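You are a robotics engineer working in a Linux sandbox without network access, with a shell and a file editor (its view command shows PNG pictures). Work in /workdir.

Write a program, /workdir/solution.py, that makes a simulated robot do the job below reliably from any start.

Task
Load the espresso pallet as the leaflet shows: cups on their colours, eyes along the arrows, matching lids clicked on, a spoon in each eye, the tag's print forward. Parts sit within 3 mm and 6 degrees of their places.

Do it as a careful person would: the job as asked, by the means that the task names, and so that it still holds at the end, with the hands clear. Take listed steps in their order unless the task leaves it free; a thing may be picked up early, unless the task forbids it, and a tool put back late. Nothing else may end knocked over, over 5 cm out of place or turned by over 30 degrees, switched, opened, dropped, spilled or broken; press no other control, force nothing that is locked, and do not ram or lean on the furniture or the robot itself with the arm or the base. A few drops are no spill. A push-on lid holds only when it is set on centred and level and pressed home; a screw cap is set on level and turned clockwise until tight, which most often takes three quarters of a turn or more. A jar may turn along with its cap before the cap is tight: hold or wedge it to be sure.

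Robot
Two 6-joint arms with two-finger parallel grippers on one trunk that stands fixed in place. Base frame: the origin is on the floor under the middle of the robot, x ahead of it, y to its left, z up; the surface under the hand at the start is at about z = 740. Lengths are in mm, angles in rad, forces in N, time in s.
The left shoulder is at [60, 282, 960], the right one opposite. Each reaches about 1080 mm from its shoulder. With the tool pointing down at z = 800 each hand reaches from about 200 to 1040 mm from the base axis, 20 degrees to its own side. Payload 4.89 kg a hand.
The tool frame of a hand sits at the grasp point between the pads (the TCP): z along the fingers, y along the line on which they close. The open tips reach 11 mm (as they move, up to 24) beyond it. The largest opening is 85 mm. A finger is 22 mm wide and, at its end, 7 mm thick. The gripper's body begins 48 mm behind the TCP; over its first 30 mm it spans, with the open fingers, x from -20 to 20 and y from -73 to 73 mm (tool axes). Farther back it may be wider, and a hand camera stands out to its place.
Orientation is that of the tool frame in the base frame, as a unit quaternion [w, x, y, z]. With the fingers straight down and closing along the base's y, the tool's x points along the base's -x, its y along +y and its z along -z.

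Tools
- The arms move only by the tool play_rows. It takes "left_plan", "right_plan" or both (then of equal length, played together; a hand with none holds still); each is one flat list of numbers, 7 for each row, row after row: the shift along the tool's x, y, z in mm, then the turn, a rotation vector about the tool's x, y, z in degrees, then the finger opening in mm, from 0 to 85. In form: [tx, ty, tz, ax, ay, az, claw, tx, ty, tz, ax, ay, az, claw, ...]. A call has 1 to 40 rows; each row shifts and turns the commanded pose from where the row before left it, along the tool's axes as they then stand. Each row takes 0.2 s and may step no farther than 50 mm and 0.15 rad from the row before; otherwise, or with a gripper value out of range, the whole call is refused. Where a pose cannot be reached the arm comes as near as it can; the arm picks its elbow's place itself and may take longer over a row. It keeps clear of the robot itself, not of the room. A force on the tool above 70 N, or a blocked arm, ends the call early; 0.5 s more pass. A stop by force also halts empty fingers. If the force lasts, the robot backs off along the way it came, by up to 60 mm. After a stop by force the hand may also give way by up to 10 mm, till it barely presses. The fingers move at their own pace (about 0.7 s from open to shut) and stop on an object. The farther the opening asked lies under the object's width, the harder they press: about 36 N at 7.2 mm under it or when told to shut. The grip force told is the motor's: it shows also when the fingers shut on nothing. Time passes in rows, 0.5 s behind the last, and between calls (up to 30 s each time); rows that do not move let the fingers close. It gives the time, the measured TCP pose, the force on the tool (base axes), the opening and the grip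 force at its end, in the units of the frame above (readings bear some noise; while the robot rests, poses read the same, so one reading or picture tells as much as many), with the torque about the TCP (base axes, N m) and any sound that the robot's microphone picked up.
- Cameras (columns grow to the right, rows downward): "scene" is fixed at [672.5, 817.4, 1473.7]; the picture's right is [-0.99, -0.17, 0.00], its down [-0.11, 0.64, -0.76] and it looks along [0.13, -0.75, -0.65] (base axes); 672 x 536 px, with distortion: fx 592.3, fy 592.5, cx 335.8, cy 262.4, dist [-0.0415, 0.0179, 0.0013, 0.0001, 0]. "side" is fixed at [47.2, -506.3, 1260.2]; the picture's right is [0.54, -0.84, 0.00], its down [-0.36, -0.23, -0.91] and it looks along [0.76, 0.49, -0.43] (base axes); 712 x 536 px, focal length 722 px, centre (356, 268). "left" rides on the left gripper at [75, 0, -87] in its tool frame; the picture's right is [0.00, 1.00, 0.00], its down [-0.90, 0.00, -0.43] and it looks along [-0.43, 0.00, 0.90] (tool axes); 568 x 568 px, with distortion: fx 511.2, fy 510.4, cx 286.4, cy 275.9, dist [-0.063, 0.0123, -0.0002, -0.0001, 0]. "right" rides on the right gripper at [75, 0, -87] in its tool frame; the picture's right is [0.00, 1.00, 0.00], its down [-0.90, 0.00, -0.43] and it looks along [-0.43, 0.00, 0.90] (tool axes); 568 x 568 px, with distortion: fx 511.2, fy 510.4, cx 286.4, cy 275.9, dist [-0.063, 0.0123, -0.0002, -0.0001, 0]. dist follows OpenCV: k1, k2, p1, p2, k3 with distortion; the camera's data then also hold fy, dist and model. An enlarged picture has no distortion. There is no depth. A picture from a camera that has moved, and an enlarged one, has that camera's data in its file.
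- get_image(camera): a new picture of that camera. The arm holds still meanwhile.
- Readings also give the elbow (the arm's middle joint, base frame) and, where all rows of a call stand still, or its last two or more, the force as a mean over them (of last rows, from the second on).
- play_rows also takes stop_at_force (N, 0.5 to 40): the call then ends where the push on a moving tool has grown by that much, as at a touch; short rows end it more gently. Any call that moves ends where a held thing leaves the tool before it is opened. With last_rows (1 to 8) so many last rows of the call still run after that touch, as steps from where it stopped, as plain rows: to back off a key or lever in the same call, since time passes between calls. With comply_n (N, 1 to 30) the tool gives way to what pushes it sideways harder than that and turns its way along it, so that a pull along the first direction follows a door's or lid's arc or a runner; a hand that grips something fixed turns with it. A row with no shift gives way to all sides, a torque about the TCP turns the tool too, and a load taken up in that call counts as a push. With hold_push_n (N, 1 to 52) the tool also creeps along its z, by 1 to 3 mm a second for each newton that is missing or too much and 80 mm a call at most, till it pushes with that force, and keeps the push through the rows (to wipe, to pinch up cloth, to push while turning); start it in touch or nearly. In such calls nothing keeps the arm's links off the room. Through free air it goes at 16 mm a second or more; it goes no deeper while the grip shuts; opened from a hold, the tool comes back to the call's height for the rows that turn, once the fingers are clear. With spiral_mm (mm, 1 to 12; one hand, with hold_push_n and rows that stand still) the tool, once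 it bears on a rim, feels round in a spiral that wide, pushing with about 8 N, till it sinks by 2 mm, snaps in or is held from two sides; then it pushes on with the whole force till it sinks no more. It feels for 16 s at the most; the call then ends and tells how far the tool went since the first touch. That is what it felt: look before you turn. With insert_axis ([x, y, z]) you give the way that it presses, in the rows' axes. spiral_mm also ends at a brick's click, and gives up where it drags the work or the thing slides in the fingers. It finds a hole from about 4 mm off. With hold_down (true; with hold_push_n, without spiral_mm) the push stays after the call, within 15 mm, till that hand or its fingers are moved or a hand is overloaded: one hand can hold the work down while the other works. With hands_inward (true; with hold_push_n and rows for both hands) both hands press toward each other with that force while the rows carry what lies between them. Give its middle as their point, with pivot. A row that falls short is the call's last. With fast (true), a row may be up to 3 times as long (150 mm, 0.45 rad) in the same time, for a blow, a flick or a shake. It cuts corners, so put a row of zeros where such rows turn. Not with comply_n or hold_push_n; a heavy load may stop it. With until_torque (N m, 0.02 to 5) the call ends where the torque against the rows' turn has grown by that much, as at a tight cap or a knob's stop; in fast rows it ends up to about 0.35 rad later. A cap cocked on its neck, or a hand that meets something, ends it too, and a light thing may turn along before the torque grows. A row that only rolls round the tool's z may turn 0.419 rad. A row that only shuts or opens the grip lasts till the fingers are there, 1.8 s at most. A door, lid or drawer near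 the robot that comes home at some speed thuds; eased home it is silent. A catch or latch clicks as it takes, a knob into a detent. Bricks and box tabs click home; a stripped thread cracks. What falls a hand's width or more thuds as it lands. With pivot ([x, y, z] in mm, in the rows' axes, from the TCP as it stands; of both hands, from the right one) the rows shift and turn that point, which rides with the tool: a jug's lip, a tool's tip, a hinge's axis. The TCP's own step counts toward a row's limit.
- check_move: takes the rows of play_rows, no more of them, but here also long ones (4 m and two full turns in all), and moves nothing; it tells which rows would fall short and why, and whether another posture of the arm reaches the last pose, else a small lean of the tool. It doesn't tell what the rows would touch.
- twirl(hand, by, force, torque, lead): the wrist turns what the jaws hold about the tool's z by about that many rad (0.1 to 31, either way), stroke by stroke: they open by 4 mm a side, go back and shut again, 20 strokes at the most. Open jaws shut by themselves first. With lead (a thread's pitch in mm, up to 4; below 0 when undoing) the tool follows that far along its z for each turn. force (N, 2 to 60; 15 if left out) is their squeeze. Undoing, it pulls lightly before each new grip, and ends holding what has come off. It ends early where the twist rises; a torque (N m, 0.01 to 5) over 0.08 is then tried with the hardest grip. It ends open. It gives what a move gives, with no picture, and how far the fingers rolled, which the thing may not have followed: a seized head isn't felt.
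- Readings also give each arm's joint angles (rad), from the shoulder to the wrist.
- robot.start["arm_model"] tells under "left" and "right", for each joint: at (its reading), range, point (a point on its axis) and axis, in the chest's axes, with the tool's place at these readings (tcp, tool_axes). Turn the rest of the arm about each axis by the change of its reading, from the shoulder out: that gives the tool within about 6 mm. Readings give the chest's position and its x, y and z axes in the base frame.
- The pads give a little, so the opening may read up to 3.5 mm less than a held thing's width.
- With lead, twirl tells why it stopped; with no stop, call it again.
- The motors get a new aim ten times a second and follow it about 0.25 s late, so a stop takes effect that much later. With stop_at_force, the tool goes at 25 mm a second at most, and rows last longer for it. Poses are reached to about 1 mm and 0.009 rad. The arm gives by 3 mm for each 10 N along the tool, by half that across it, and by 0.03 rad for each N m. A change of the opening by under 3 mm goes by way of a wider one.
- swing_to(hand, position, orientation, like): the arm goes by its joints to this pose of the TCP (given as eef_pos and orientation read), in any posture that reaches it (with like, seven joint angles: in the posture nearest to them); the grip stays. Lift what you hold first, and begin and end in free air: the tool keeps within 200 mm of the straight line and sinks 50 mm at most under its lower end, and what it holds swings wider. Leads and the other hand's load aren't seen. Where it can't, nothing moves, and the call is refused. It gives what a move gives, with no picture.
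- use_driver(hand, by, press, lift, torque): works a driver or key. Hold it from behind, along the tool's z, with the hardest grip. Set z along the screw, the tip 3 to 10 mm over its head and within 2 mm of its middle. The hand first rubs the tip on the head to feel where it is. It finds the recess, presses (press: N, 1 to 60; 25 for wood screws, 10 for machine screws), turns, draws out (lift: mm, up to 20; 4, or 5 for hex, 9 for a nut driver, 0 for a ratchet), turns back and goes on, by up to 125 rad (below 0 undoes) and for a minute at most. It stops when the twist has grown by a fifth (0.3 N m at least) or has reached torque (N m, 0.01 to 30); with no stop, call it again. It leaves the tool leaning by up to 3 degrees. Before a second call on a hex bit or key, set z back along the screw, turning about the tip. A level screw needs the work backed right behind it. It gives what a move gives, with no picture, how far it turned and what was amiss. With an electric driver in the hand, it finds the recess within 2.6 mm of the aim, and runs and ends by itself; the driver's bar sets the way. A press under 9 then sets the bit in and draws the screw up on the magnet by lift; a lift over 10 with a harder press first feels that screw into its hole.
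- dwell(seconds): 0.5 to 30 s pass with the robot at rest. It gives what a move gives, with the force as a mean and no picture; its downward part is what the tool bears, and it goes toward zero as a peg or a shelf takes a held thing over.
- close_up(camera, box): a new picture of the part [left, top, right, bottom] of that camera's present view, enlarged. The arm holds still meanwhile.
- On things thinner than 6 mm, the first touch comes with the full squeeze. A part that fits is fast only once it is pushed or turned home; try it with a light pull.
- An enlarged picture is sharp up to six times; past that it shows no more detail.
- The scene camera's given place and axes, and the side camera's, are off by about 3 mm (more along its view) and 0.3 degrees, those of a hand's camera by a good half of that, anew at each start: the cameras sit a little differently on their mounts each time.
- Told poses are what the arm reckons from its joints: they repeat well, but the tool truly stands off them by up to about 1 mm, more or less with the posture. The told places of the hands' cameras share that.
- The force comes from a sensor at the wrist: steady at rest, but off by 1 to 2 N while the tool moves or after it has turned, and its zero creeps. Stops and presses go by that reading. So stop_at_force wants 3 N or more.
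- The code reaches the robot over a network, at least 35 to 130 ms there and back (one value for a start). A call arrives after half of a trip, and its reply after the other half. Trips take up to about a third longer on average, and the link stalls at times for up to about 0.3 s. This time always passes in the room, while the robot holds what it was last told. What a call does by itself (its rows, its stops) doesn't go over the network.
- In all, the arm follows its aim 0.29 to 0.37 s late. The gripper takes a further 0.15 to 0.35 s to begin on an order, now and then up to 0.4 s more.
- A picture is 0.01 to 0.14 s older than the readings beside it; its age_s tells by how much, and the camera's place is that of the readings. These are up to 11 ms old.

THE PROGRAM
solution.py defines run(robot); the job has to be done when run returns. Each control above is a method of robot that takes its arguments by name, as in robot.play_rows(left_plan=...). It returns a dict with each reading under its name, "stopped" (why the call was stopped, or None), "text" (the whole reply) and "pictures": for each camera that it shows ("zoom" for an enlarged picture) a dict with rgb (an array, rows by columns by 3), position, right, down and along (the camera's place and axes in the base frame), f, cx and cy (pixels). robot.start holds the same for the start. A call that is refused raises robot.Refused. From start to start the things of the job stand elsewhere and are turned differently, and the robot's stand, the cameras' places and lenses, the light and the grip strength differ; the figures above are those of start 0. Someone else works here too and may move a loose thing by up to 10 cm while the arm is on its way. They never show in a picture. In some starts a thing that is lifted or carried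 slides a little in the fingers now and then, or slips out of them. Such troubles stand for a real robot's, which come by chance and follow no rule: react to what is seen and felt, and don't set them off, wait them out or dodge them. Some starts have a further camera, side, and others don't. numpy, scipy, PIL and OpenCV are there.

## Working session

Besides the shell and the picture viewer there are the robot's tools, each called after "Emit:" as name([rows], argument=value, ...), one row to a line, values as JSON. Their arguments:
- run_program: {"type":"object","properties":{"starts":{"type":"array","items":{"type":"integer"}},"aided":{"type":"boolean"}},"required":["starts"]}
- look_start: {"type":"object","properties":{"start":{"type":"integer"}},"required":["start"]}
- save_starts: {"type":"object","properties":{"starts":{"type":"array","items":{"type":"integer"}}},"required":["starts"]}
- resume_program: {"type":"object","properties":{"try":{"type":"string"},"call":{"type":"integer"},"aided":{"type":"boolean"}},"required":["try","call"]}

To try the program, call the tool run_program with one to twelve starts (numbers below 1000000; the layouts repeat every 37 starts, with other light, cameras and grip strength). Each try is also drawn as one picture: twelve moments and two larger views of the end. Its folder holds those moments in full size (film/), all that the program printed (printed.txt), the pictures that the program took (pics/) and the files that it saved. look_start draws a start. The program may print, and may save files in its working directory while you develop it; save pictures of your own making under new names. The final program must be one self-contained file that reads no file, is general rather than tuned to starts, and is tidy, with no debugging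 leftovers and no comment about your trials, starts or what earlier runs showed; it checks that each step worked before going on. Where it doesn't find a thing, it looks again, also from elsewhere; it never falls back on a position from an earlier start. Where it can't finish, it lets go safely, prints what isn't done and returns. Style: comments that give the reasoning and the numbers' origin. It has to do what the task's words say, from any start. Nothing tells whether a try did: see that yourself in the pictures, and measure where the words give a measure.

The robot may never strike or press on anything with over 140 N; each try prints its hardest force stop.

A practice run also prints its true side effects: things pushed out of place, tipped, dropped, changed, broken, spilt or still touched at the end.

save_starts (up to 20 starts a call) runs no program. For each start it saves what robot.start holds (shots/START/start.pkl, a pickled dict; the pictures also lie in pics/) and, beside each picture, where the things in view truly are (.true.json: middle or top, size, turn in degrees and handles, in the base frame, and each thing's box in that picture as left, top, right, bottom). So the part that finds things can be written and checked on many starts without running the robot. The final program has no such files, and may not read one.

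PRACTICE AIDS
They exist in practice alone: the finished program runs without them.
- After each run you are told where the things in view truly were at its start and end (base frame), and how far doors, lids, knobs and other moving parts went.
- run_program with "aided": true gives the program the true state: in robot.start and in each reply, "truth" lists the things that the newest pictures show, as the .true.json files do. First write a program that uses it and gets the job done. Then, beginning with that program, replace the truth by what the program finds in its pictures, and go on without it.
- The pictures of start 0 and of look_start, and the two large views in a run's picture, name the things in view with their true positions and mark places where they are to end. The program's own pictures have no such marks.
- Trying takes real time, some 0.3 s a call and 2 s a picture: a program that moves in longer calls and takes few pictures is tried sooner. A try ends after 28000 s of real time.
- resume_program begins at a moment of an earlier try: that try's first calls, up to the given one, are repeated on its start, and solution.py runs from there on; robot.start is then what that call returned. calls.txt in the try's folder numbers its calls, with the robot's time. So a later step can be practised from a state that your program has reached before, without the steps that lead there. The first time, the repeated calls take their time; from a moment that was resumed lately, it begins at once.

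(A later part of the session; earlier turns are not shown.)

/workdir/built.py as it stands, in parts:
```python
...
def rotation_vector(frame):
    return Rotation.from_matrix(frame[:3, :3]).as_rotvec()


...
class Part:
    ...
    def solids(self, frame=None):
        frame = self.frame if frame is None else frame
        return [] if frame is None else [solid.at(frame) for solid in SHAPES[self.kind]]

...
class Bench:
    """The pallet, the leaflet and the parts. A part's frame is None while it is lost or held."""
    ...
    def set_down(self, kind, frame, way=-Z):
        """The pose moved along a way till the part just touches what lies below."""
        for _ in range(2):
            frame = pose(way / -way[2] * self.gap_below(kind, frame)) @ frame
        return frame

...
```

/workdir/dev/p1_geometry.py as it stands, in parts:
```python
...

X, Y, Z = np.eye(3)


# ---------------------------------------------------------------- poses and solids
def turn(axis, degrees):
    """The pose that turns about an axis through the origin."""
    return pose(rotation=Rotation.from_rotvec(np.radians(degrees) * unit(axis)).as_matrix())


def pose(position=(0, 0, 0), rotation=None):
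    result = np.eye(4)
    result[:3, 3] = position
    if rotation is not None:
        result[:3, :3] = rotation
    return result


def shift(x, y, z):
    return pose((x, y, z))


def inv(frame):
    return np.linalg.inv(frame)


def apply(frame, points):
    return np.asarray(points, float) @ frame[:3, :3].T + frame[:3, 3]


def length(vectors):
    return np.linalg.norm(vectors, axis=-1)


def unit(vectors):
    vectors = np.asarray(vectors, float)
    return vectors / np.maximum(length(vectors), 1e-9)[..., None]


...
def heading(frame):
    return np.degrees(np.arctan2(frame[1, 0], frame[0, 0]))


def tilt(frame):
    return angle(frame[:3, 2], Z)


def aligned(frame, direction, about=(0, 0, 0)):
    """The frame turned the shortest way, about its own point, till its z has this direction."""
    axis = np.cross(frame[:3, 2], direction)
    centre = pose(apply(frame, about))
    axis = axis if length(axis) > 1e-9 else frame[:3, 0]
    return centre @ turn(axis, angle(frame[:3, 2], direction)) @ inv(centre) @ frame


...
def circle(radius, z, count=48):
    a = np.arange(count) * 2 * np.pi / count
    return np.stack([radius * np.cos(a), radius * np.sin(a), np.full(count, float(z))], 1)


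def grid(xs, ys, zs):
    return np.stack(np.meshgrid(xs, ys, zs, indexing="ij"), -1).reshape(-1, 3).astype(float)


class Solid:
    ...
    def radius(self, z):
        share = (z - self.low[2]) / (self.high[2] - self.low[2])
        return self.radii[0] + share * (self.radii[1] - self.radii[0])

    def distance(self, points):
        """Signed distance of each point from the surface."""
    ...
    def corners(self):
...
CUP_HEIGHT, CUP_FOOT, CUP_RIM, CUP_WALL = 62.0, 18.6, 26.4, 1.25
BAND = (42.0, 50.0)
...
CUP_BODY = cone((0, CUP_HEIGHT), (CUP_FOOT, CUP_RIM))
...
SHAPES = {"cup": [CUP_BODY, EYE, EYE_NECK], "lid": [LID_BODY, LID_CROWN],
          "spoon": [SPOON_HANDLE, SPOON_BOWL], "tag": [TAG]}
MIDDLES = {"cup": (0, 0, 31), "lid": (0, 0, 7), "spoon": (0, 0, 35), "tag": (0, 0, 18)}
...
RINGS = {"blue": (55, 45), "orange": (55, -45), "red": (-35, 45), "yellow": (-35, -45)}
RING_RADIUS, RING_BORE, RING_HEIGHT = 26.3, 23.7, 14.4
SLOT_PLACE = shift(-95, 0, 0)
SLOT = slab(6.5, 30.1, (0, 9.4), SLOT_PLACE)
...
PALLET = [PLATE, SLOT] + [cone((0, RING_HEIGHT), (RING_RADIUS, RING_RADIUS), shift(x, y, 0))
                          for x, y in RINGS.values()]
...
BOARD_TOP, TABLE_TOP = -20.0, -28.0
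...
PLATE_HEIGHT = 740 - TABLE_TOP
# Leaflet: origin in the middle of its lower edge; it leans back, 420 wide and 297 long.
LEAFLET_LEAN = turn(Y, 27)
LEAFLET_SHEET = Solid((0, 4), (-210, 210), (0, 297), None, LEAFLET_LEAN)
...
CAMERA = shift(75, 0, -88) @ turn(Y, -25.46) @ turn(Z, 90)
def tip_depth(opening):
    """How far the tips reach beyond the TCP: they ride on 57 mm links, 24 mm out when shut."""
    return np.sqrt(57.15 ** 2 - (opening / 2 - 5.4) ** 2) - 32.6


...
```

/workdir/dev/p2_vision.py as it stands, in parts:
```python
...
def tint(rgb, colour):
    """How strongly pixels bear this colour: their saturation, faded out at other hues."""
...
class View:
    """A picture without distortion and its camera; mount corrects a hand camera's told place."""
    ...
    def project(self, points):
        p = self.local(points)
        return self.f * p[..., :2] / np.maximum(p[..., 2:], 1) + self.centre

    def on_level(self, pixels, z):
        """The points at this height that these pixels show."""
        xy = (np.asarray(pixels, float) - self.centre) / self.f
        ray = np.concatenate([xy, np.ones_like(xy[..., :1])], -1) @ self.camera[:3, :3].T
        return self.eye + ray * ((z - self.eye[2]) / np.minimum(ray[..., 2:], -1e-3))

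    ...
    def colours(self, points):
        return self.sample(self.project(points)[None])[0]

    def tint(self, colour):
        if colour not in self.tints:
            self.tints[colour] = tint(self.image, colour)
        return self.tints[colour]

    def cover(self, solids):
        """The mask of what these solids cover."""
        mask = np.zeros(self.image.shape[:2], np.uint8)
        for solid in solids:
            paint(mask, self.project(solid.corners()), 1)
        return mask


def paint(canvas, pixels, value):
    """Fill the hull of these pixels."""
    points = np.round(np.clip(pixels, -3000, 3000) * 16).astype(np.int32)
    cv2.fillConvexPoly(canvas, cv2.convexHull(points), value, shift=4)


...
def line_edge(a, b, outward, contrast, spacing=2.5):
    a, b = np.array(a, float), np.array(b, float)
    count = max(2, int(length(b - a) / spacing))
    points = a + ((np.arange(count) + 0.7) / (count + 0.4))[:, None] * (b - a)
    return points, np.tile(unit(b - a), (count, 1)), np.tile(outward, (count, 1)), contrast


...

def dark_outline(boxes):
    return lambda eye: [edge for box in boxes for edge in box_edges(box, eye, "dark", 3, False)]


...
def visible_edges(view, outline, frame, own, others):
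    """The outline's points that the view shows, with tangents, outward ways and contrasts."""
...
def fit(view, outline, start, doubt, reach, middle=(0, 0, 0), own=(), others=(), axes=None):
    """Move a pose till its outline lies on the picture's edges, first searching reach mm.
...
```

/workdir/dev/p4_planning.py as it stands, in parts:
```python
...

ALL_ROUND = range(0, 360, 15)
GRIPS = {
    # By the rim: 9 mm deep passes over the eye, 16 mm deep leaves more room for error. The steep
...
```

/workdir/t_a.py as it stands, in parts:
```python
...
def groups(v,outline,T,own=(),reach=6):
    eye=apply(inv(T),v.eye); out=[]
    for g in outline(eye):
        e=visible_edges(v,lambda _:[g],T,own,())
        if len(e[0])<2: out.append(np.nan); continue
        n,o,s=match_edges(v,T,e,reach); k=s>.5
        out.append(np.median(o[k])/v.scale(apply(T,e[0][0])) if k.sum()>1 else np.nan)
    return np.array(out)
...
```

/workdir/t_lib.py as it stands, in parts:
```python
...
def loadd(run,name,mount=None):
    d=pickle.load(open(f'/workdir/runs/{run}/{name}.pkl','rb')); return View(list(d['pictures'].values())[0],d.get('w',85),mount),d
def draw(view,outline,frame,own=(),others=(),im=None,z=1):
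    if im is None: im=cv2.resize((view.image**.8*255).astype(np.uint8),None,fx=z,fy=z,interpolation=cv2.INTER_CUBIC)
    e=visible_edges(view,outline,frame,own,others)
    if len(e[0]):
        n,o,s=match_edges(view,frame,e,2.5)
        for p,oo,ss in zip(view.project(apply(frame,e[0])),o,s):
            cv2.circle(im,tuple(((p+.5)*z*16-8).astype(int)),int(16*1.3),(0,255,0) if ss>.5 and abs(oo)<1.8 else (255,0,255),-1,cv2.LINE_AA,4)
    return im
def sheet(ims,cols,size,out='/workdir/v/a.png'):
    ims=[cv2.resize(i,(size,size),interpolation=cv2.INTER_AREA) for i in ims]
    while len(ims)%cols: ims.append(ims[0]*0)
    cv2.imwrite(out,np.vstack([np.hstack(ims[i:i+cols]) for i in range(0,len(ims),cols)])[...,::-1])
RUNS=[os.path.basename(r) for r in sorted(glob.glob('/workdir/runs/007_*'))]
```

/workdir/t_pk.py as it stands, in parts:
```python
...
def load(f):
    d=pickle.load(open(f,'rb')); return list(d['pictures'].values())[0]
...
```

```bash
cd /workdir; mv dev/p4_planning.py dev/p5_planning.py; python - <<'EOF'
s=open('dev/p1_geometry.py').read()
s=s.replace("RING_RADIUS, RING_BORE, RING_HEIGHT = 26.3, 23.7, 14.4","RING_RADIUS, RING_HEIGHT = 26.6, 14.4")
open('dev/p1_geometry.py','w').write(s)
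s=open('dev/p2_vision.py').read()
s=s.replace('''def dark_outline(boxes):''','''def tips_outline(eye):
    """The corners of the open fingertips."""
    tip, w, edges = tip_depth(85), 85 / 2, []
    for s in (-1, 1):
        edges += [line_edge((10, s * (w + 1.2), tip - 1.5), (10, s * (w + 6.5), tip - 1.5),
                            (1, 0, 1), "dark", 0.5),
                  line_edge((6, s * (w + 0.7), tip), (-6, s * (w + 0.7), tip),
                            (0, -s, 1), "dark", 1),
                  line_edge((11, s * (w + 7.3), tip - 4), (11, s * (w + 7.3), tip - 13),
                            (1, s, 0), "dark", 1)]
    return edges


def dark_outline(boxes):''')
open('dev/p2_vision.py','w').write(s)
EOF
cat > dev/p4_finding.py <<'EOF'

# ---------------------------------------------------------------- finding things

def camera_mount(picture):
    """How a hand camera sits off its told place, from where it shows the open fingertips."""
    view = View(picture)
    # Rounded corners put the outline this far from the tips as a true camera sees them.
    bias = shift(-0.9, 0.1, 0.3)
    found, share, _ = fit(view, tips_outline, view.tool @ bias, [3, 3, 3, 0, 0, 0], 5)
    return inv(CAMERA) @ bias @ inv(found) @ view.told if share > 0.5 else np.eye(4)


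def marked(view, colour):
    """1 where a pixel bears the colour, 0 where not; tints of 0.15 to 0.35 lie in between."""
    return np.clip((view.tint(colour) - 0.15) / 0.2, 0, 1)


def find_pallet(view):
    """Look for the four green rings and the slot in a plan of the table, then fit the outline."""
    step, xs, ys = 2, np.arange(450, 1200, 2), np.arange(-450, 450, 2)
    points = grid(xs, ys, [PLATE_HEIGHT + RING_HEIGHT / 2])
    pixels = view.project(points).reshape(len(xs), len(ys), 2).astype(np.float32)
    plan = cv2.remap(marked(view, "green"), pixels, None, cv2.INTER_LINEAR)
    span = np.arange(-120, 121, step)
    best = 0.35, None
    for yaw in range(-30, 31, 3):
        p = apply(turn(Z, -yaw), grid(span, span, [5]))
        green = SLOT.distance(p) < 0
        for centre in RINGS.values():
            green |= np.abs(length(p[:, :2] - centre) - RING_RADIUS + 2) < 4
        scores = cv2.matchTemplate(plan, green.reshape(len(span), -1).astype(np.float32),
                                   cv2.TM_CCOEFF_NORMED)
        i, j = np.unravel_index(scores.argmax(), scores.shape)
        if scores[i, j] > best[0]:
            best = scores[i, j], shift(xs[i] + 120, ys[j] + 120, PLATE_HEIGHT) @ turn(Z, yaw)
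    if best[1] is None:
        return None
    found, share, count = fit(view, pallet_outline, best[1], [6, 6, 0, 0, 0, 3], 7, own=PALLET)
    return found if share > 0.5 and count > 100 else None


def find_leaflet(view, bench):
    """Try places for the stand behind the board and fit the white sheet's outline from there."""
    def brightness_step(frame):
        points, _, outward, _ = visible_edges(view, leaflet_outline, frame, (), ())
        inner, outer = (view.colours(apply(frame, points + d * outward)).min(1) for d in (-8, 8))
        return np.minimum(np.log((inner + 0.02) / (outer + 0.02)), 0.4).sum()

    places = [bench.pallet @ shift(x, y, TABLE_TOP) @ turn(Z, yaw) for x in range(140, 330, 12)
              for y in range(-120, 121, 12) for yaw in range(-16, 17, 4)]
    fits = [fit(view, leaflet_outline, place, [15, 15, 0, 0, 0, 4], 16)
            for place in sorted(places, key=brightness_step)[-3:]]
    found, share, _ = max(fits, key=lambda result: result[1] * result[2])
    return found if share > 0.45 else None


def silhouette(view, kind, frame, corner, size):
    """Where in a window a cup or lid shows its colour, and where there should be none of it."""
    def filled(*points):
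        canvas = np.zeros(size[::-1], np.uint8)
        paint(canvas, view.project(apply(frame, np.vstack(points))) - corner, 1)
        return canvas

    body = filled(SHAPES[kind][0].corners())
    colour = body.copy()
    if kind == "cup":
        eye = apply(inv(frame), view.eye)
        low, high = (circle(CUP_BODY.radius(z), z, 24) for z in BAND)
        foot, rim = circle(CUP_FOOT, 0, 24), circle(CUP_RIM, CUP_HEIGHT, 24)
        far, near = ((low, high, foot), (high, rim))
        if eye[2] > CUP_HEIGHT:
            colour = (body & ~filled(low, rim) | filled(high, rim)) & ~filled(rim)
        else:
            colour = body & ~filled(foot, high) | filled(foot, low)
    margin = 2 * int(5 * view.scale(frame[:3, 3]) + 1) + 1
    around = cv2.dilate(body, cv2.getStructuringElement(cv2.MORPH_ELLIPSE, (margin, margin)))
    return colour.astype(np.float32), (around - colour).astype(np.float32)


def best_overlap(view, part, frame, hidden, play):
    """How well the colour's pixels fill a pose's silhouette, and the pose moved to the best spot.

    The silhouette may move by play pixels. A full match scores 1; colour beside it counts against.
    """
    middle = apply(frame, MIDDLES[part.kind])
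    half = int(min(50 * view.scale(middle), 250))
    centre = np.round(view.project(middle))
    colour, blank = silhouette(view, part.kind, frame, centre - half, (2 * half + 1,) * 2)
    size = (2 * (half + play) + 1,) * 2
    window = np.float32([[1, 0, half + play - centre[0]], [0, 1, half + play - centre[1]]])
    seen = cv2.warpAffine(1 - hidden, window, size)
    found = cv2.warpAffine(marked(view, part.colour), window, size) * seen
    scores = (cv2.matchTemplate(found, colour - blank, cv2.TM_CCORR)
              / (0.7 * cv2.matchTemplate(seen, colour, cv2.TM_CCORR) + 0.3 * colour.sum() + 1))
    row, column = np.unravel_index(scores.argmax(), scores.shape)
    moved = view.on_level(view.project(middle) + (column - play, row - play), middle[2])
    return scores[row, column], pose(moved - middle) @ frame


# A cup stands, lies on its wall (which slopes by 7 degrees) or leans on its eye.
ATTITUDES = {"cup": [[np.eye(4)]] + [[turn(Z, yaw) @ turn(Y, lean) @ turn(Z, roll)
                                      for yaw in ALL_ROUND] for lean, roll in ((83, 180), (57, 0))],
             "lid": [[np.eye(4)]]}


def refit(view, part, frame, doubt, reach, others=()):
    """Fit a cup's or lid's outline; doubt is in mm across, mm in height and degrees of tilt."""
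    outline = (cup_outline if part.kind == "cup" else lid_outline)(part.colour)
    own = SHAPES[part.kind]
    across, height, lean = doubt
    found, share, count = fit(view, outline, frame, [across, across, height, lean, lean, lean],
                              reach, MIDDLES[part.kind], own, others)
    # The outline is round, so any turn about the part's own axis is no more than drift.
    turned = aligned(frame, found[:3, 2])
    return pose(found[:3, 3], turned[:3, :3]), share * min(count / 50, 1)


def settle(view, bench, part, frame, others, reach=6):
    """Fit a part that rests on something: its pose, and how well its outline was found."""
    middle = MIDDLES[part.kind]
    frame, _ = refit(view, part, frame, (8, 4, 8), reach, others)
    way = unit(apply(frame, middle) - view.eye)
    leaning = refit(view, part, bench.set_down(part.kind, frame, way), (4, 0.7, 4), 2, others)
    if tilt(frame) > 12:
        return leaning
    # Most parts stand level, and knowing that makes for a better fit.
    level = bench.set_down(part.kind, aligned(frame, Z, middle), way)
    level = refit(view, part, level, (4, 0.7, 0), 3, others)
    return level if tilt(leaning[0]) < 4 or level[1] > leaning[1] + 0.03 else leaning


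def spot(view, bench, part):
    """Search a picture for a cup or lid: how sure the find is (0 to 1), and its pose."""
    twin = (bench.lids if part.kind == "cup" else bench.cups)[part.colour]
    others = [solid for other in bench.parts if other is not part for solid in other.solids()]
    hidden = view.cover(view.fingers + twin.solids()).astype(np.float32)
    blobs = cv2.morphologyEx((marked(view, part.colour) * (1 - hidden) > 0.5).astype(np.uint8),
                             cv2.MORPH_CLOSE, np.ones((9, 9), np.uint8))
    _, _, boxes, centres = cv2.connectedComponentsWithStats(blobs)
    best = 0.0, None
    for box, centre in zip(boxes[1:], centres[1:]):
        point = view.on_level(centre, bench.floors[1].centre[2] + MIDDLES[part.kind][2])
        scale = view.scale(point)
        # Under 150 square mm it is a scrap of the leaflet or an arrow.
        if box[4] < 150 * scale ** 2 or bench.floors[0].distance(point) > 80:
            continue
        for family in ATTITUDES[part.kind]:
            frames = [pose(point) @ attitude @ pose(-np.array(MIDDLES[part.kind]))
                      for attitude in family]
            play = int(max(box[2:4]) / 2)
            score, frame = max((best_overlap(view, part, frame, hidden, play) for frame in frames),
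                               key=lambda match: match[0])
            if score < 0.3:
                continue
            frame = bench.set_down(part.kind, frame, unit(point - view.eye))
            frame, share = settle(view, bench, part, frame, others)
            sureness = share * best_overlap(view, part, frame, hidden, 1)[0]
            best = max(best, (sureness, frame), key=lambda find: find[0])
    return best
EOF
sed -i 's/^        far, near = ((low, high, foot), (high, rim))$//' dev/p4_finding.py
python - <<'EOF'
s=open('/workdir/dev/p5_planning.py').read()
s=s.replace("ALL_ROUND = range(0, 360, 15)\n","")
open('/workdir/dev/p5_planning.py','w').write(s)
s=open('/workdir/dev/p1_geometry.py').read()
s=s.replace("X, Y, Z = np.eye(3)\n","X, Y, Z = np.eye(3)\nALL_ROUND = range(0, 360, 15)\n")
open('/workdir/dev/p1_geometry.py','w').write(s)
s=open('/workdir/dev/p4_finding.py').read()
s=s.replace("rim = circle(CUP_FOOT, 0, 24), circle(CUP_RIM, CUP_HEIGHT, 24)\n\n","rim = circle(CUP_FOOT, 0, 24), circle(CUP_RIM, CUP_HEIGHT, 24)\n")
open('/workdir/dev/p4_finding.py','w').write(s)
EOF
cat > t_b.py <<'EOF'
from t_lib import *
from t_a import groups
import time
ims=[]
for r in RUNS:
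    s=int(r.split('start')[1])
    d=pickle.load(open(f'runs/{r}/leaflet.pkl','rb')); M=camera_mount(d['pictures']['left'])
    v,d=loadd(r,'leaflet',M); v2,_=loadd(r,'pallet',M)
    t0=time.time(); P=find_pallet(v2); P1=find_pallet(v); t1=time.time()
    b=Bench(P); L=find_leaflet(v,b); t2=time.time()
    e=lambda P:None if P is None else ((P[:3,3]-d['B']-[15,0,768]).round(1),round(heading(P),2))
    print(r,e(P),e(P1),None if L is None else ((inv(P)@L)[:2,3],round(heading(L),1),groups(v,leaflet_outline,L,reach=12)),round(t1-t0,1),round(t2-t1,1))
    ims.append(draw(v,leaflet_outline,L) if L is not None else (v.image*255).astype(np.uint8))
sheet(ims,3,460)
EOF
export OMP_NUM_THREADS=1 OPENBLAS_NUM_THREADS=1; python t_b.py
```

```text
007_start12 (array([ 2.9, -0.1,  0. ]), np.float64(0.06)) None (array([222.9,  13.1]), np.float64(-5.9), array([ 0.2, -0.1,  4.5,  5.3])) 0.3 1.4
007_start16 (array([ 0.1, -1.3,  0. ]), np.float64(0.12)) (array([-0.3, -2. ,  0. ]), np.float64(0.11)) (array([171.1,  47.9]), np.float64(2.0), array([ 0.7, -0. ,  0.1,  2.9])) 0.3 1.4
007_start20 (array([ 0.7, -0.6,  0. ]), np.float64(-0.0)) (array([ 1.2, -1.4,  0. ]), np.float64(-0.1)) (array([151.8,  11.8]), np.float64(-1.2), array([ 1.2, -0. ,  1.3,  4.2])) 0.3 1.4
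007_start3 (array([0.4, 0.1, 0. ]), np.float64(0.12)) None (array([181.9,  93.6]), np.float64(4.0), array([ 0.5, -0. ,  1.7,  3.8])) 0.3 1.4
007_start36 (array([-0.2, -1.2,  0. ]), np.float64(-0.18)) (array([ 0.9, -1. ,  0. ]), np.float64(-0.19)) (array([161.5,  35.9]), np.float64(0.6), array([ 1. , -0.1,  1.3,  3.9])) 0.3 1.4
007_start43 (array([-0.5, -0.5, -0. ]), np.float64(-0.17)) (array([-0.8, -0.3,  0. ]), np.float64(-0.21)) (array([174.8, -46.2]), np.float64(-0.9), array([0.6, 0. , 0.4, 2.6])) 0.3 1.4
007_start51 (array([ 1.1, -0.4,  0. ]), np.float64(-0.1)) (array([ 1.4, -0.3,  0. ]), np.float64(-0.1)) (array([214.9,   2.6]), np.float64(0.4), array([1.7, 0. , 1.6, 4. ])) 0.3 1.4
007_start7 (array([0.4, 0.3, 0. ]), np.float64(0.03)) None (array([179.2, -50.5]), np.float64(6.2), array([ 2.7, -0. ,  0.2,  3.4])) 0.3 1.4
007_start9 (array([0.2, 1.4, 0. ]), np.float64(-0.02)) (array([0.6, 2.2, 0. ]), np.float64(0.04)) (array([203.7,  25. ]), np.float64(5.9), array([ 1.9, -0.1,  0.8,  4. ])) 0.3 1.4
```

View /workdir/v/a.png

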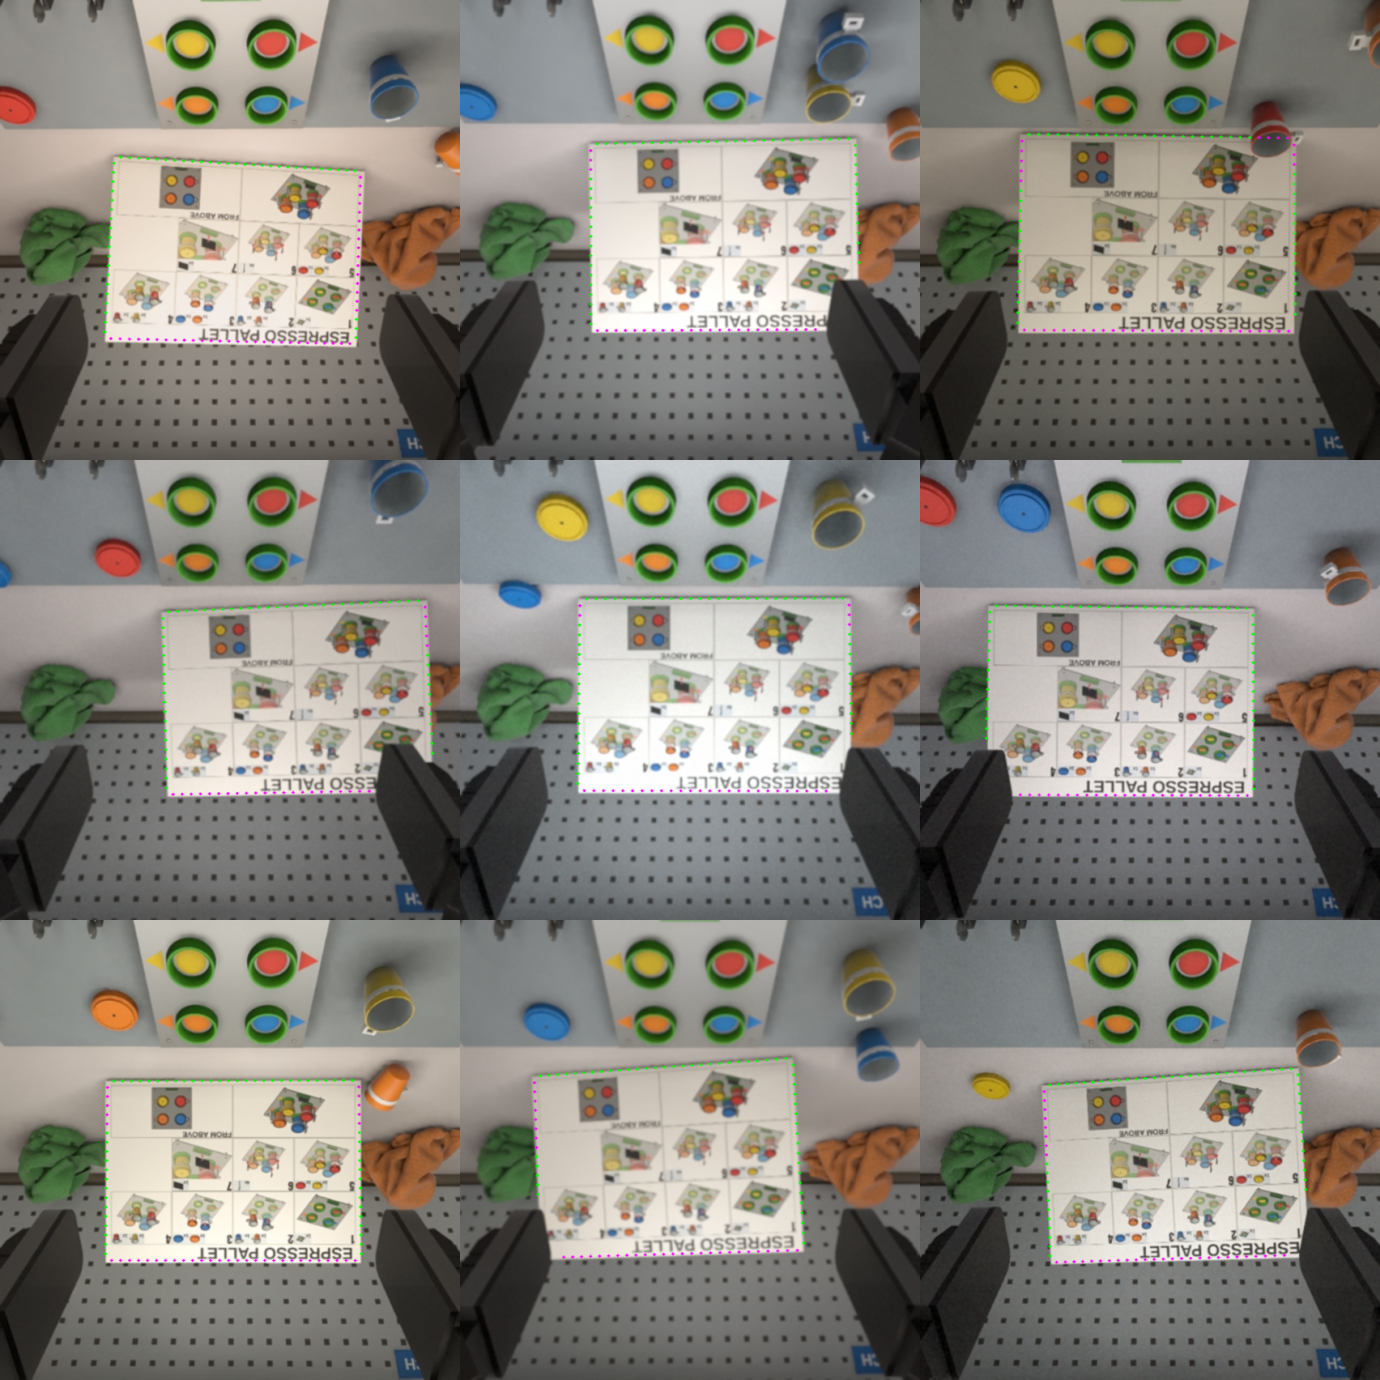

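```bash
cd /workdir; cat > t_c.py <<'EOF'
from t_lib import *
from t_a import groups
for r in RUNS:
    d=pickle.load(open(f'runs/{r}/leaflet.pkl','rb')); M=camera_mount(d['pictures']['left'])
    v,d=loadd(r,'leaflet',M); v2,_=loadd(r,'pallet',M)
    b=Bench(find_pallet(v2)); L=find_leaflet(v,b)
    L2,q,n=fit(v,leaflet_outline,L,[15,15,15,0,5,4],10,axes=L)
    D=inv(L)@L2
    Ms=[]
    for nm in ['leaflet','pallet','s0','s1','cup0','cup1','tag']:
        p=pickle.load(open(f'runs/{r}/{nm}.pkl','rb'))['pictures']
        if 'left' in p: Ms.append(camera_mount(p['left'])[:3,3])
    T,q2,n=fit(v2,pallet_outline,b.pallet,[5,5,5,0,0,3],4,own=PALLET)
    print(r,D[:3,3],np.degrees(rotation_vector(D)),round(q,2),'mount',np.mean(Ms,0),np.std(Ms,0),'free z',T[:3,3]-d['B']-[15,0,768])
EOF
export OMP_NUM_THREADS=1 OPENBLAS_NUM_THREADS=1; python t_c.py
```

```text
007_start12 [-9.4  1.9  7.6] [ 0.   0.1 -0.1] 0.93 mount [-0.3 -1.9  2.5] [0.  0.  0.1] free z [1.6 0.  2.5]
007_start16 [-4.1 -0.8  3.8] [-0.   0.   0.1] 0.9 mount [ 2.2  1.5 -1.5] [0.  0.1 0.1] free z [ 0.1 -1.3  0. ]
007_start20 [-7.2  0.6  8.1] [ 0.   1.9 -0.6] 0.91 mount [-0.1 -0.9  2.6] [0.  0.  0.1] free z [-0.5 -0.6  2.1]
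007_start3 [-5.5  0.4  4.9] [-0. -0.  0.] 0.92 mount [-0.5  0.4 -1.2] [0. 0. 0.] free z [-0.   0.2  1.1]
007_start36 [-6.2  0.3  5.6] [-0.   0.2  0.1] 0.91 mount [-0.3  0.   2.7] [0.  0.1 0. ] free z [-0.9 -1.2  1.6]
007_start43 [-4.7  0.2  4.2] [ 0.   0.4 -0. ] 0.94 mount [-0.2 -1.3 -1.3] [0. 0. 0.] free z [-0.3 -0.5 -0.4]
007_start51 [-7.9  0.1  6.6] [ 0.   0.8 -0. ] 0.96 mount [ 1.  -0.5  3. ] [0.  0.1 0. ] free z [ 0.2 -0.4  1.7]
007_start7 [-5.5 -0.9  4.9] [-0.   0.5  0.1] 0.98 mount [-0.1 -0.9 -0.6] [0. 0. 0.] free z [0.  0.3 0.9]
007_start9 [-6.1 -0.8  5.2] [-0.   0.2  0.1] 0.94 mount [-0.6 -0.   1.6] [0.  0.1 0. ] free z [-0.6  1.4  1.5]
```

```bash
cd /workdir; sed -i 's/^LEAFLET_LEAN = turn(Y, 27)/LEAFLET_LEAN = shift(0, 0, 5) @ turn(Y, 27)/' dev/p1_geometry.py; cat > t_d.py <<'EOF'
from t_lib import *
import time
def setup(r):
    g=lambda n:pickle.load(open(f'runs/{r}/{n}.pkl','rb'))
    M={'left':camera_mount(g('leaflet')['pictures']['left']),'right':camera_mount(g('s2')['pictures']['right'])}
    v2,d=loadd(r,'pallet',M['left']); b=Bench(find_pallet(v2)); b.leaflet=find_leaflet(loadd(r,'leaflet',M['left'])[0],b)
    return b,M
def err(kind,f,truth):
    c=apply(f,MIDDLES[kind]); best=None
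    for t in truth:
        if t['name']!='espresso '+kind: continue
        p=np.array(t['centre'])
        if kind=='cup' and t['tilt']<5: p=p-apply(turn(Z,t['yaw']),[9,0,0])
        if best is None or length(p-c)<length(best[0]): best=(c-p,t['tilt'],t['yaw'])
    return best
if __name__=='__main__':
  ims=[]
  for r in RUNS:
    b,M=setup(r); print(r)
    for nm,h in [('s0','left'),('s1','left'),('s2','right'),('s3','right')]:
        v,d=loadd(r,nm,M[h]); t0=time.time(); im=None; o=''
        for p in b.parts[:8]:
            s,f=spot(v,b,p)
            if s>.12:
                e=err(p.kind,f,d['truth'])
                o+=f" | {p.colour[0]}{p.kind[0]} {s:.2f} "+(f"e{length(e[0]):.0f} T{tilt(f):.0f}/{e[1]}" if e and length(e[0])<25 else 'FALSE')
                if s>.3: im=draw(v,(cup_outline if p.kind=='cup' else lid_outline)(p.colour),f,SHAPES[p.kind],im=im)
        print(' ',nm,o,f'{time.time()-t0:.1f}s')
        if im is not None: ims.append(im)
  sheet(ims[:12],4,400)
EOF
export OMP_NUM_THREADS=1 OPENBLAS_NUM_THREADS=1; python t_d.py
```

```text
007_start12
  s0  | bc 0.60 e7 T0/0 | oc 0.71 e5 T84/83 | rc 0.62 e4 T0/0 | yc 0.45 FALSE | bl 0.21 FALSE | ol 0.57 FALSE | rl 0.21 FALSE | yl 0.88 e4 T10/11 4.5s
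  s1  | bc 0.54 e4 T0/0 | oc 0.77 e5 T82/83 | rc 0.31 e1 T0/0 | yc 0.18 FALSE | bl 0.15 FALSE | ol 0.50 FALSE | yl 0.17 FALSE 2.8s
  s2  | bc 0.21 FALSE | oc 0.26 FALSE | rc 0.14 FALSE | yc 0.20 FALSE | bl 0.86 e2 T0/0 | ol 0.89 e0 T13/12 | rl 0.96 e1 T0/0 | yl 0.85 e1 T11/11 2.4s
  s3  | oc 0.17 FALSE | rc 0.20 FALSE | ol 0.86 e2 T13/12 | rl 0.90 e3 T0/0 0.8s
007_start16
  s0  | bc 0.38 e2 T0/0 | oc 0.50 e1 T0/0 | rc 0.69 e9 T58/58 | yc 0.20 FALSE | bl 0.17 FALSE | ol 0.46 FALSE | rl 0.33 FALSE | yl 0.37 FALSE 3.5s
  s1  | bc 0.26 e2 T0/0 | oc 0.42 e1 T0/0 | rc 0.74 e10 T57/58 | yc 0.26 e2 T0/0 | ol 0.36 FALSE | rl 0.27 FALSE | yl 0.19 FALSE 3.6s
  s2  | bc 0.13 FALSE | oc 0.30 FALSE | rc 0.17 FALSE | yc 0.24 FALSE | bl 0.90 e1 T0/0 | ol 0.93 e1 T0/0 | rl 0.94 e1 T10/10 | yl 0.90 e1 T0/0 2.4s
  s3  | bc 0.21 FALSE | oc 0.21 FALSE | rc 0.13 FALSE | bl 0.85 e1 T0/0 | ol 0.89 e2 T0/0 | rl 0.62 e5 T11/10 1.4s
007_start20
  s0  | bc 0.73 e10 T83/83 | oc 0.52 e1 T0/0 | rc 0.58 e3 T0/0 | yc 0.59 e2 T0/0 | bl 0.20 FALSE | ol 0.26 FALSE | rl 0.27 FALSE | yl 0.20 FALSE 4.4s
  s1  | oc 0.15 FALSE | rc 0.66 e2 T0/0 | yc 0.33 e1 T0/0 | ol 0.28 FALSE | rl 0.23 FALSE | yl 0.14 FALSE 2.8s
  s2  | bc 0.13 FALSE | oc 0.19 FALSE | rc 0.18 FALSE | yc 0.42 FALSE | bl 0.89 e1 T0/0 | ol 0.79 e1 T10/10 | rl 0.93 e1 T11/12 | yl 0.93 e2 T0/0 2.9s
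  s3  | bc 0.15 FALSE | rc 0.13 FALSE | yc 0.22 FALSE | bl 0.88 e2 T0/0 | rl 0.67 e3 T8/12 | yl 0.90 e2 T0/0 1.5s
007_start3
  s0  | bc 0.58 e2 T0/0 | oc 0.61 e2 T0/0 | rc 0.67 e8 T58/57 | yc 0.36 FALSE | bl 0.18 FALSE | ol 0.43 FALSE | rl 0.33 FALSE | yl 0.34 FALSE 4.5s
  s1  | bc 0.32 e1 T0/0 | oc 0.40 e1 T0/0 | rc 0.74 e9 T56/57 | yc 0.13 FALSE | ol 0.37 FALSE | rl 0.24 FALSE 4.1s
  s2  | bc 0.13 FALSE | oc 0.22 FALSE | rc 0.14 FALSE | yc 0.36 FALSE | bl 0.94 e1 T13/13 | ol 0.88 e1 T10/9 | rl 0.94 e3 T0/0 | yl 0.82 e1 T11/12 2.6s
  s3  | bc 0.22 FALSE | rc 0.15 FALSE | bl 0.92 e1 T13/13 | rl 0.91 e2 T0/0 1.1s
007_start36
  s0  | bc 0.56 e7 T84/84 | oc 0.59 e2 T0/0 | rc 0.42 e1 T0/0 | yc 0.40 e1 T0/0 | bl 0.23 FALSE | ol 0.44 FALSE | yl 0.30 FALSE 3.8s
  s1  | oc 0.62 e1 T0/0 | ol 0.31 FALSE | yl 0.17 FALSE 2.1s
  s2  | oc 0.28 FALSE | rc 0.22 FALSE | yc 0.32 FALSE | bl 0.89 e3 T11/9 | ol 0.92 e4 T0/0 | rl 0.92 e2 T7/8 | yl 0.91 e4 T0/0 2.6s
  s3  | bc 0.13 FALSE | oc 0.21 FALSE | rc 0.28 FALSE | yc 0.17 FALSE | bl 0.91 e4 T10/9 | ol 0.88 e4 T0/0 | rl 0.57 e7 T20/8 | yl 0.89 e3 T0/0 1.8s
007_start43
  s0  | bc 0.65 e0 T0/0 | oc 0.68 e1 T0/0 | rc 0.47 e1 T0/0 | yc 0.41 e2 T0/0 | bl 0.21 FALSE | ol 0.32 FALSE | rl 0.19 FALSE | yl 0.17 FALSE 3.6s
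  s1  | bc 0.59 e1 T0/0 | oc 0.52 e1 T0/0 | rc 0.15 FALSE | yc 0.14 FALSE | bl 0.15 FALSE | ol 0.31 FALSE | rl 0.21 FALSE | yl 0.17 FALSE 1.7s
  s2  | bc 0.18 FALSE | oc 0.17 FALSE | rc 0.17 FALSE | yc 0.31 FALSE | bl 0.86 e1 T0/0 | ol 0.93 e1 T0/0 | rl 0.87 e1 T0/0 | yl 0.90 e1 T0/0 3.0s
  s3  | bc 0.17 FALSE | oc 0.18 FALSE | rc 0.21 FALSE | yc 0.32 FALSE | bl 0.87 e1 T0/0 | ol 0.81 e1 T0/0 | rl 0.86 e1 T0/0 | yl 0.44 FALSE 1.9s
007_start51
  s0  | bc 0.34 e2 T0/0 | oc 0.76 FALSE | rc 0.50 e1 T0/0 | yc 0.65 e3 T0/0 | ol 0.43 FALSE | rl 0.14 FALSE | yl 0.75 e2 T9/10 4.7s
  s1  | bc 0.14 FALSE | oc 0.82 e10 T83/83 | yc 0.45 e2 T0/0 | ol 0.39 FALSE | rl 0.12 FALSE | yl 0.14 FALSE 2.5s
  s2  | bc 0.20 FALSE | oc 0.15 FALSE | rc 0.25 FALSE | yc 0.29 FALSE | bl 0.88 e2 T0/0 | ol 0.93 e3 T0/0 | rl 0.86 e1 T12/11 | yl 0.87 e3 T10/10 2.6s
  s3  | oc 0.14 FALSE | rc 0.20 FALSE | ol 0.89 e2 T0/0 | rl 0.91 e2 T12/11 | yl 0.12 FALSE 1.2s
007_start7
  s0  | bc 0.60 e1 T0/0 | oc 0.49 e1 T0/0 | yc 0.49 e1 T0/0 | bl 0.18 FALSE | ol 0.41 FALSE | yl 0.22 FALSE 3.5s
  s1  | bc 0.54 e1 T0/0 | oc 0.23 FALSE | yc 0.35 e0 T0/0 | bl 0.16 FALSE | ol 0.30 FALSE | yl 0.15 FALSE 1.7s
  s2  | bc 0.14 FALSE | oc 0.20 FALSE | rc 0.22 FALSE | yc 0.43 FALSE | bl 0.96 e2 T0/0 | ol 0.81 e1 T10/11 | rl 0.83 e1 T7/8 | yl 0.96 e2 T0/0 3.0s
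  s3  | bc 0.13 FALSE | yc 0.35 FALSE | bl 0.88 e2 T0/0 | yl 0.90 e2 T0/0 1.7s
007_start9
  s0  | bc 0.62 e8 T82/83 | oc 0.74 e3 T0/0 | rc 0.88 e7 T83/83 | yc 0.75 e5 T0/0 | bl 0.27 FALSE | ol 0.46 FALSE | rl 0.55 FALSE | yl 0.43 FALSE 4.0s
  s1  | oc 0.55 e2 T0/0 | rc 0.89 e8 T81/83 | yc 0.63 e3 T0/0 | bl 0.17 FALSE | ol 0.30 FALSE | rl 0.36 FALSE | yl 0.20 FALSE 2.8s
  s2  | bc 0.25 FALSE | oc 0.21 FALSE | rc 0.17 FALSE | yc 0.41 FALSE | bl 0.89 e1 T0/0 | ol 0.91 e1 T0/0 | rl 0.86 e2 T13/11 | yl 0.91 e6 T4/0 2.8s
  s3  | oc 0.13 FALSE | rc 0.16 FALSE | yc 0.15 FALSE | ol 0.15 e11 T24/0 | rl 0.88 e1 T12/11 | yl 0.94 e3 T4/0 1.6s
```

```bash
cd /workdir; cat > t_e.py <<'EOF'
from t_d import *
ims=[]
for r,nm in [('007_start16','s1'),('007_start16','s0'),('007_start3','s1'),('007_start51','s0'),('007_start7','s1'),('007_start36','s0')]:
    b,M=setup(r); v,d=loadd(r,nm,M['left'])
    for t in d['truth']:
        if t['name']=='espresso cup' and len(ims)<48:
            c=v.project(np.array(t['centre'],float)); h=55*v.scale(np.array(t['centre'],float))
            A=np.float32([[100/h,0,100-c[0]*100/h],[0,100/h,100-c[1]*100/h]])
            W=lambda i:cv2.warpAffine(i,A,(200,200))
            if c.min()<0 or c.max()>568: continue
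            hsv=cv2.cvtColor(v.image,cv2.COLOR_RGB2HSV)
            col=max(RINGS,key=lambda k:W(v.tint(k))[60:140,60:140].sum())
            ims.append((W(v.image)**.8*255).astype(np.uint8)); ims.append(cv2.cvtColor((W(v.tint(col))*255).astype(np.uint8),cv2.COLOR_GRAY2RGB))
sheet(ims,8,180)
EOF
export OMP_NUM_THREADS=1 OPENBLAS_NUM_THREADS=1; python t_e.py
```

```text
(no output)
```

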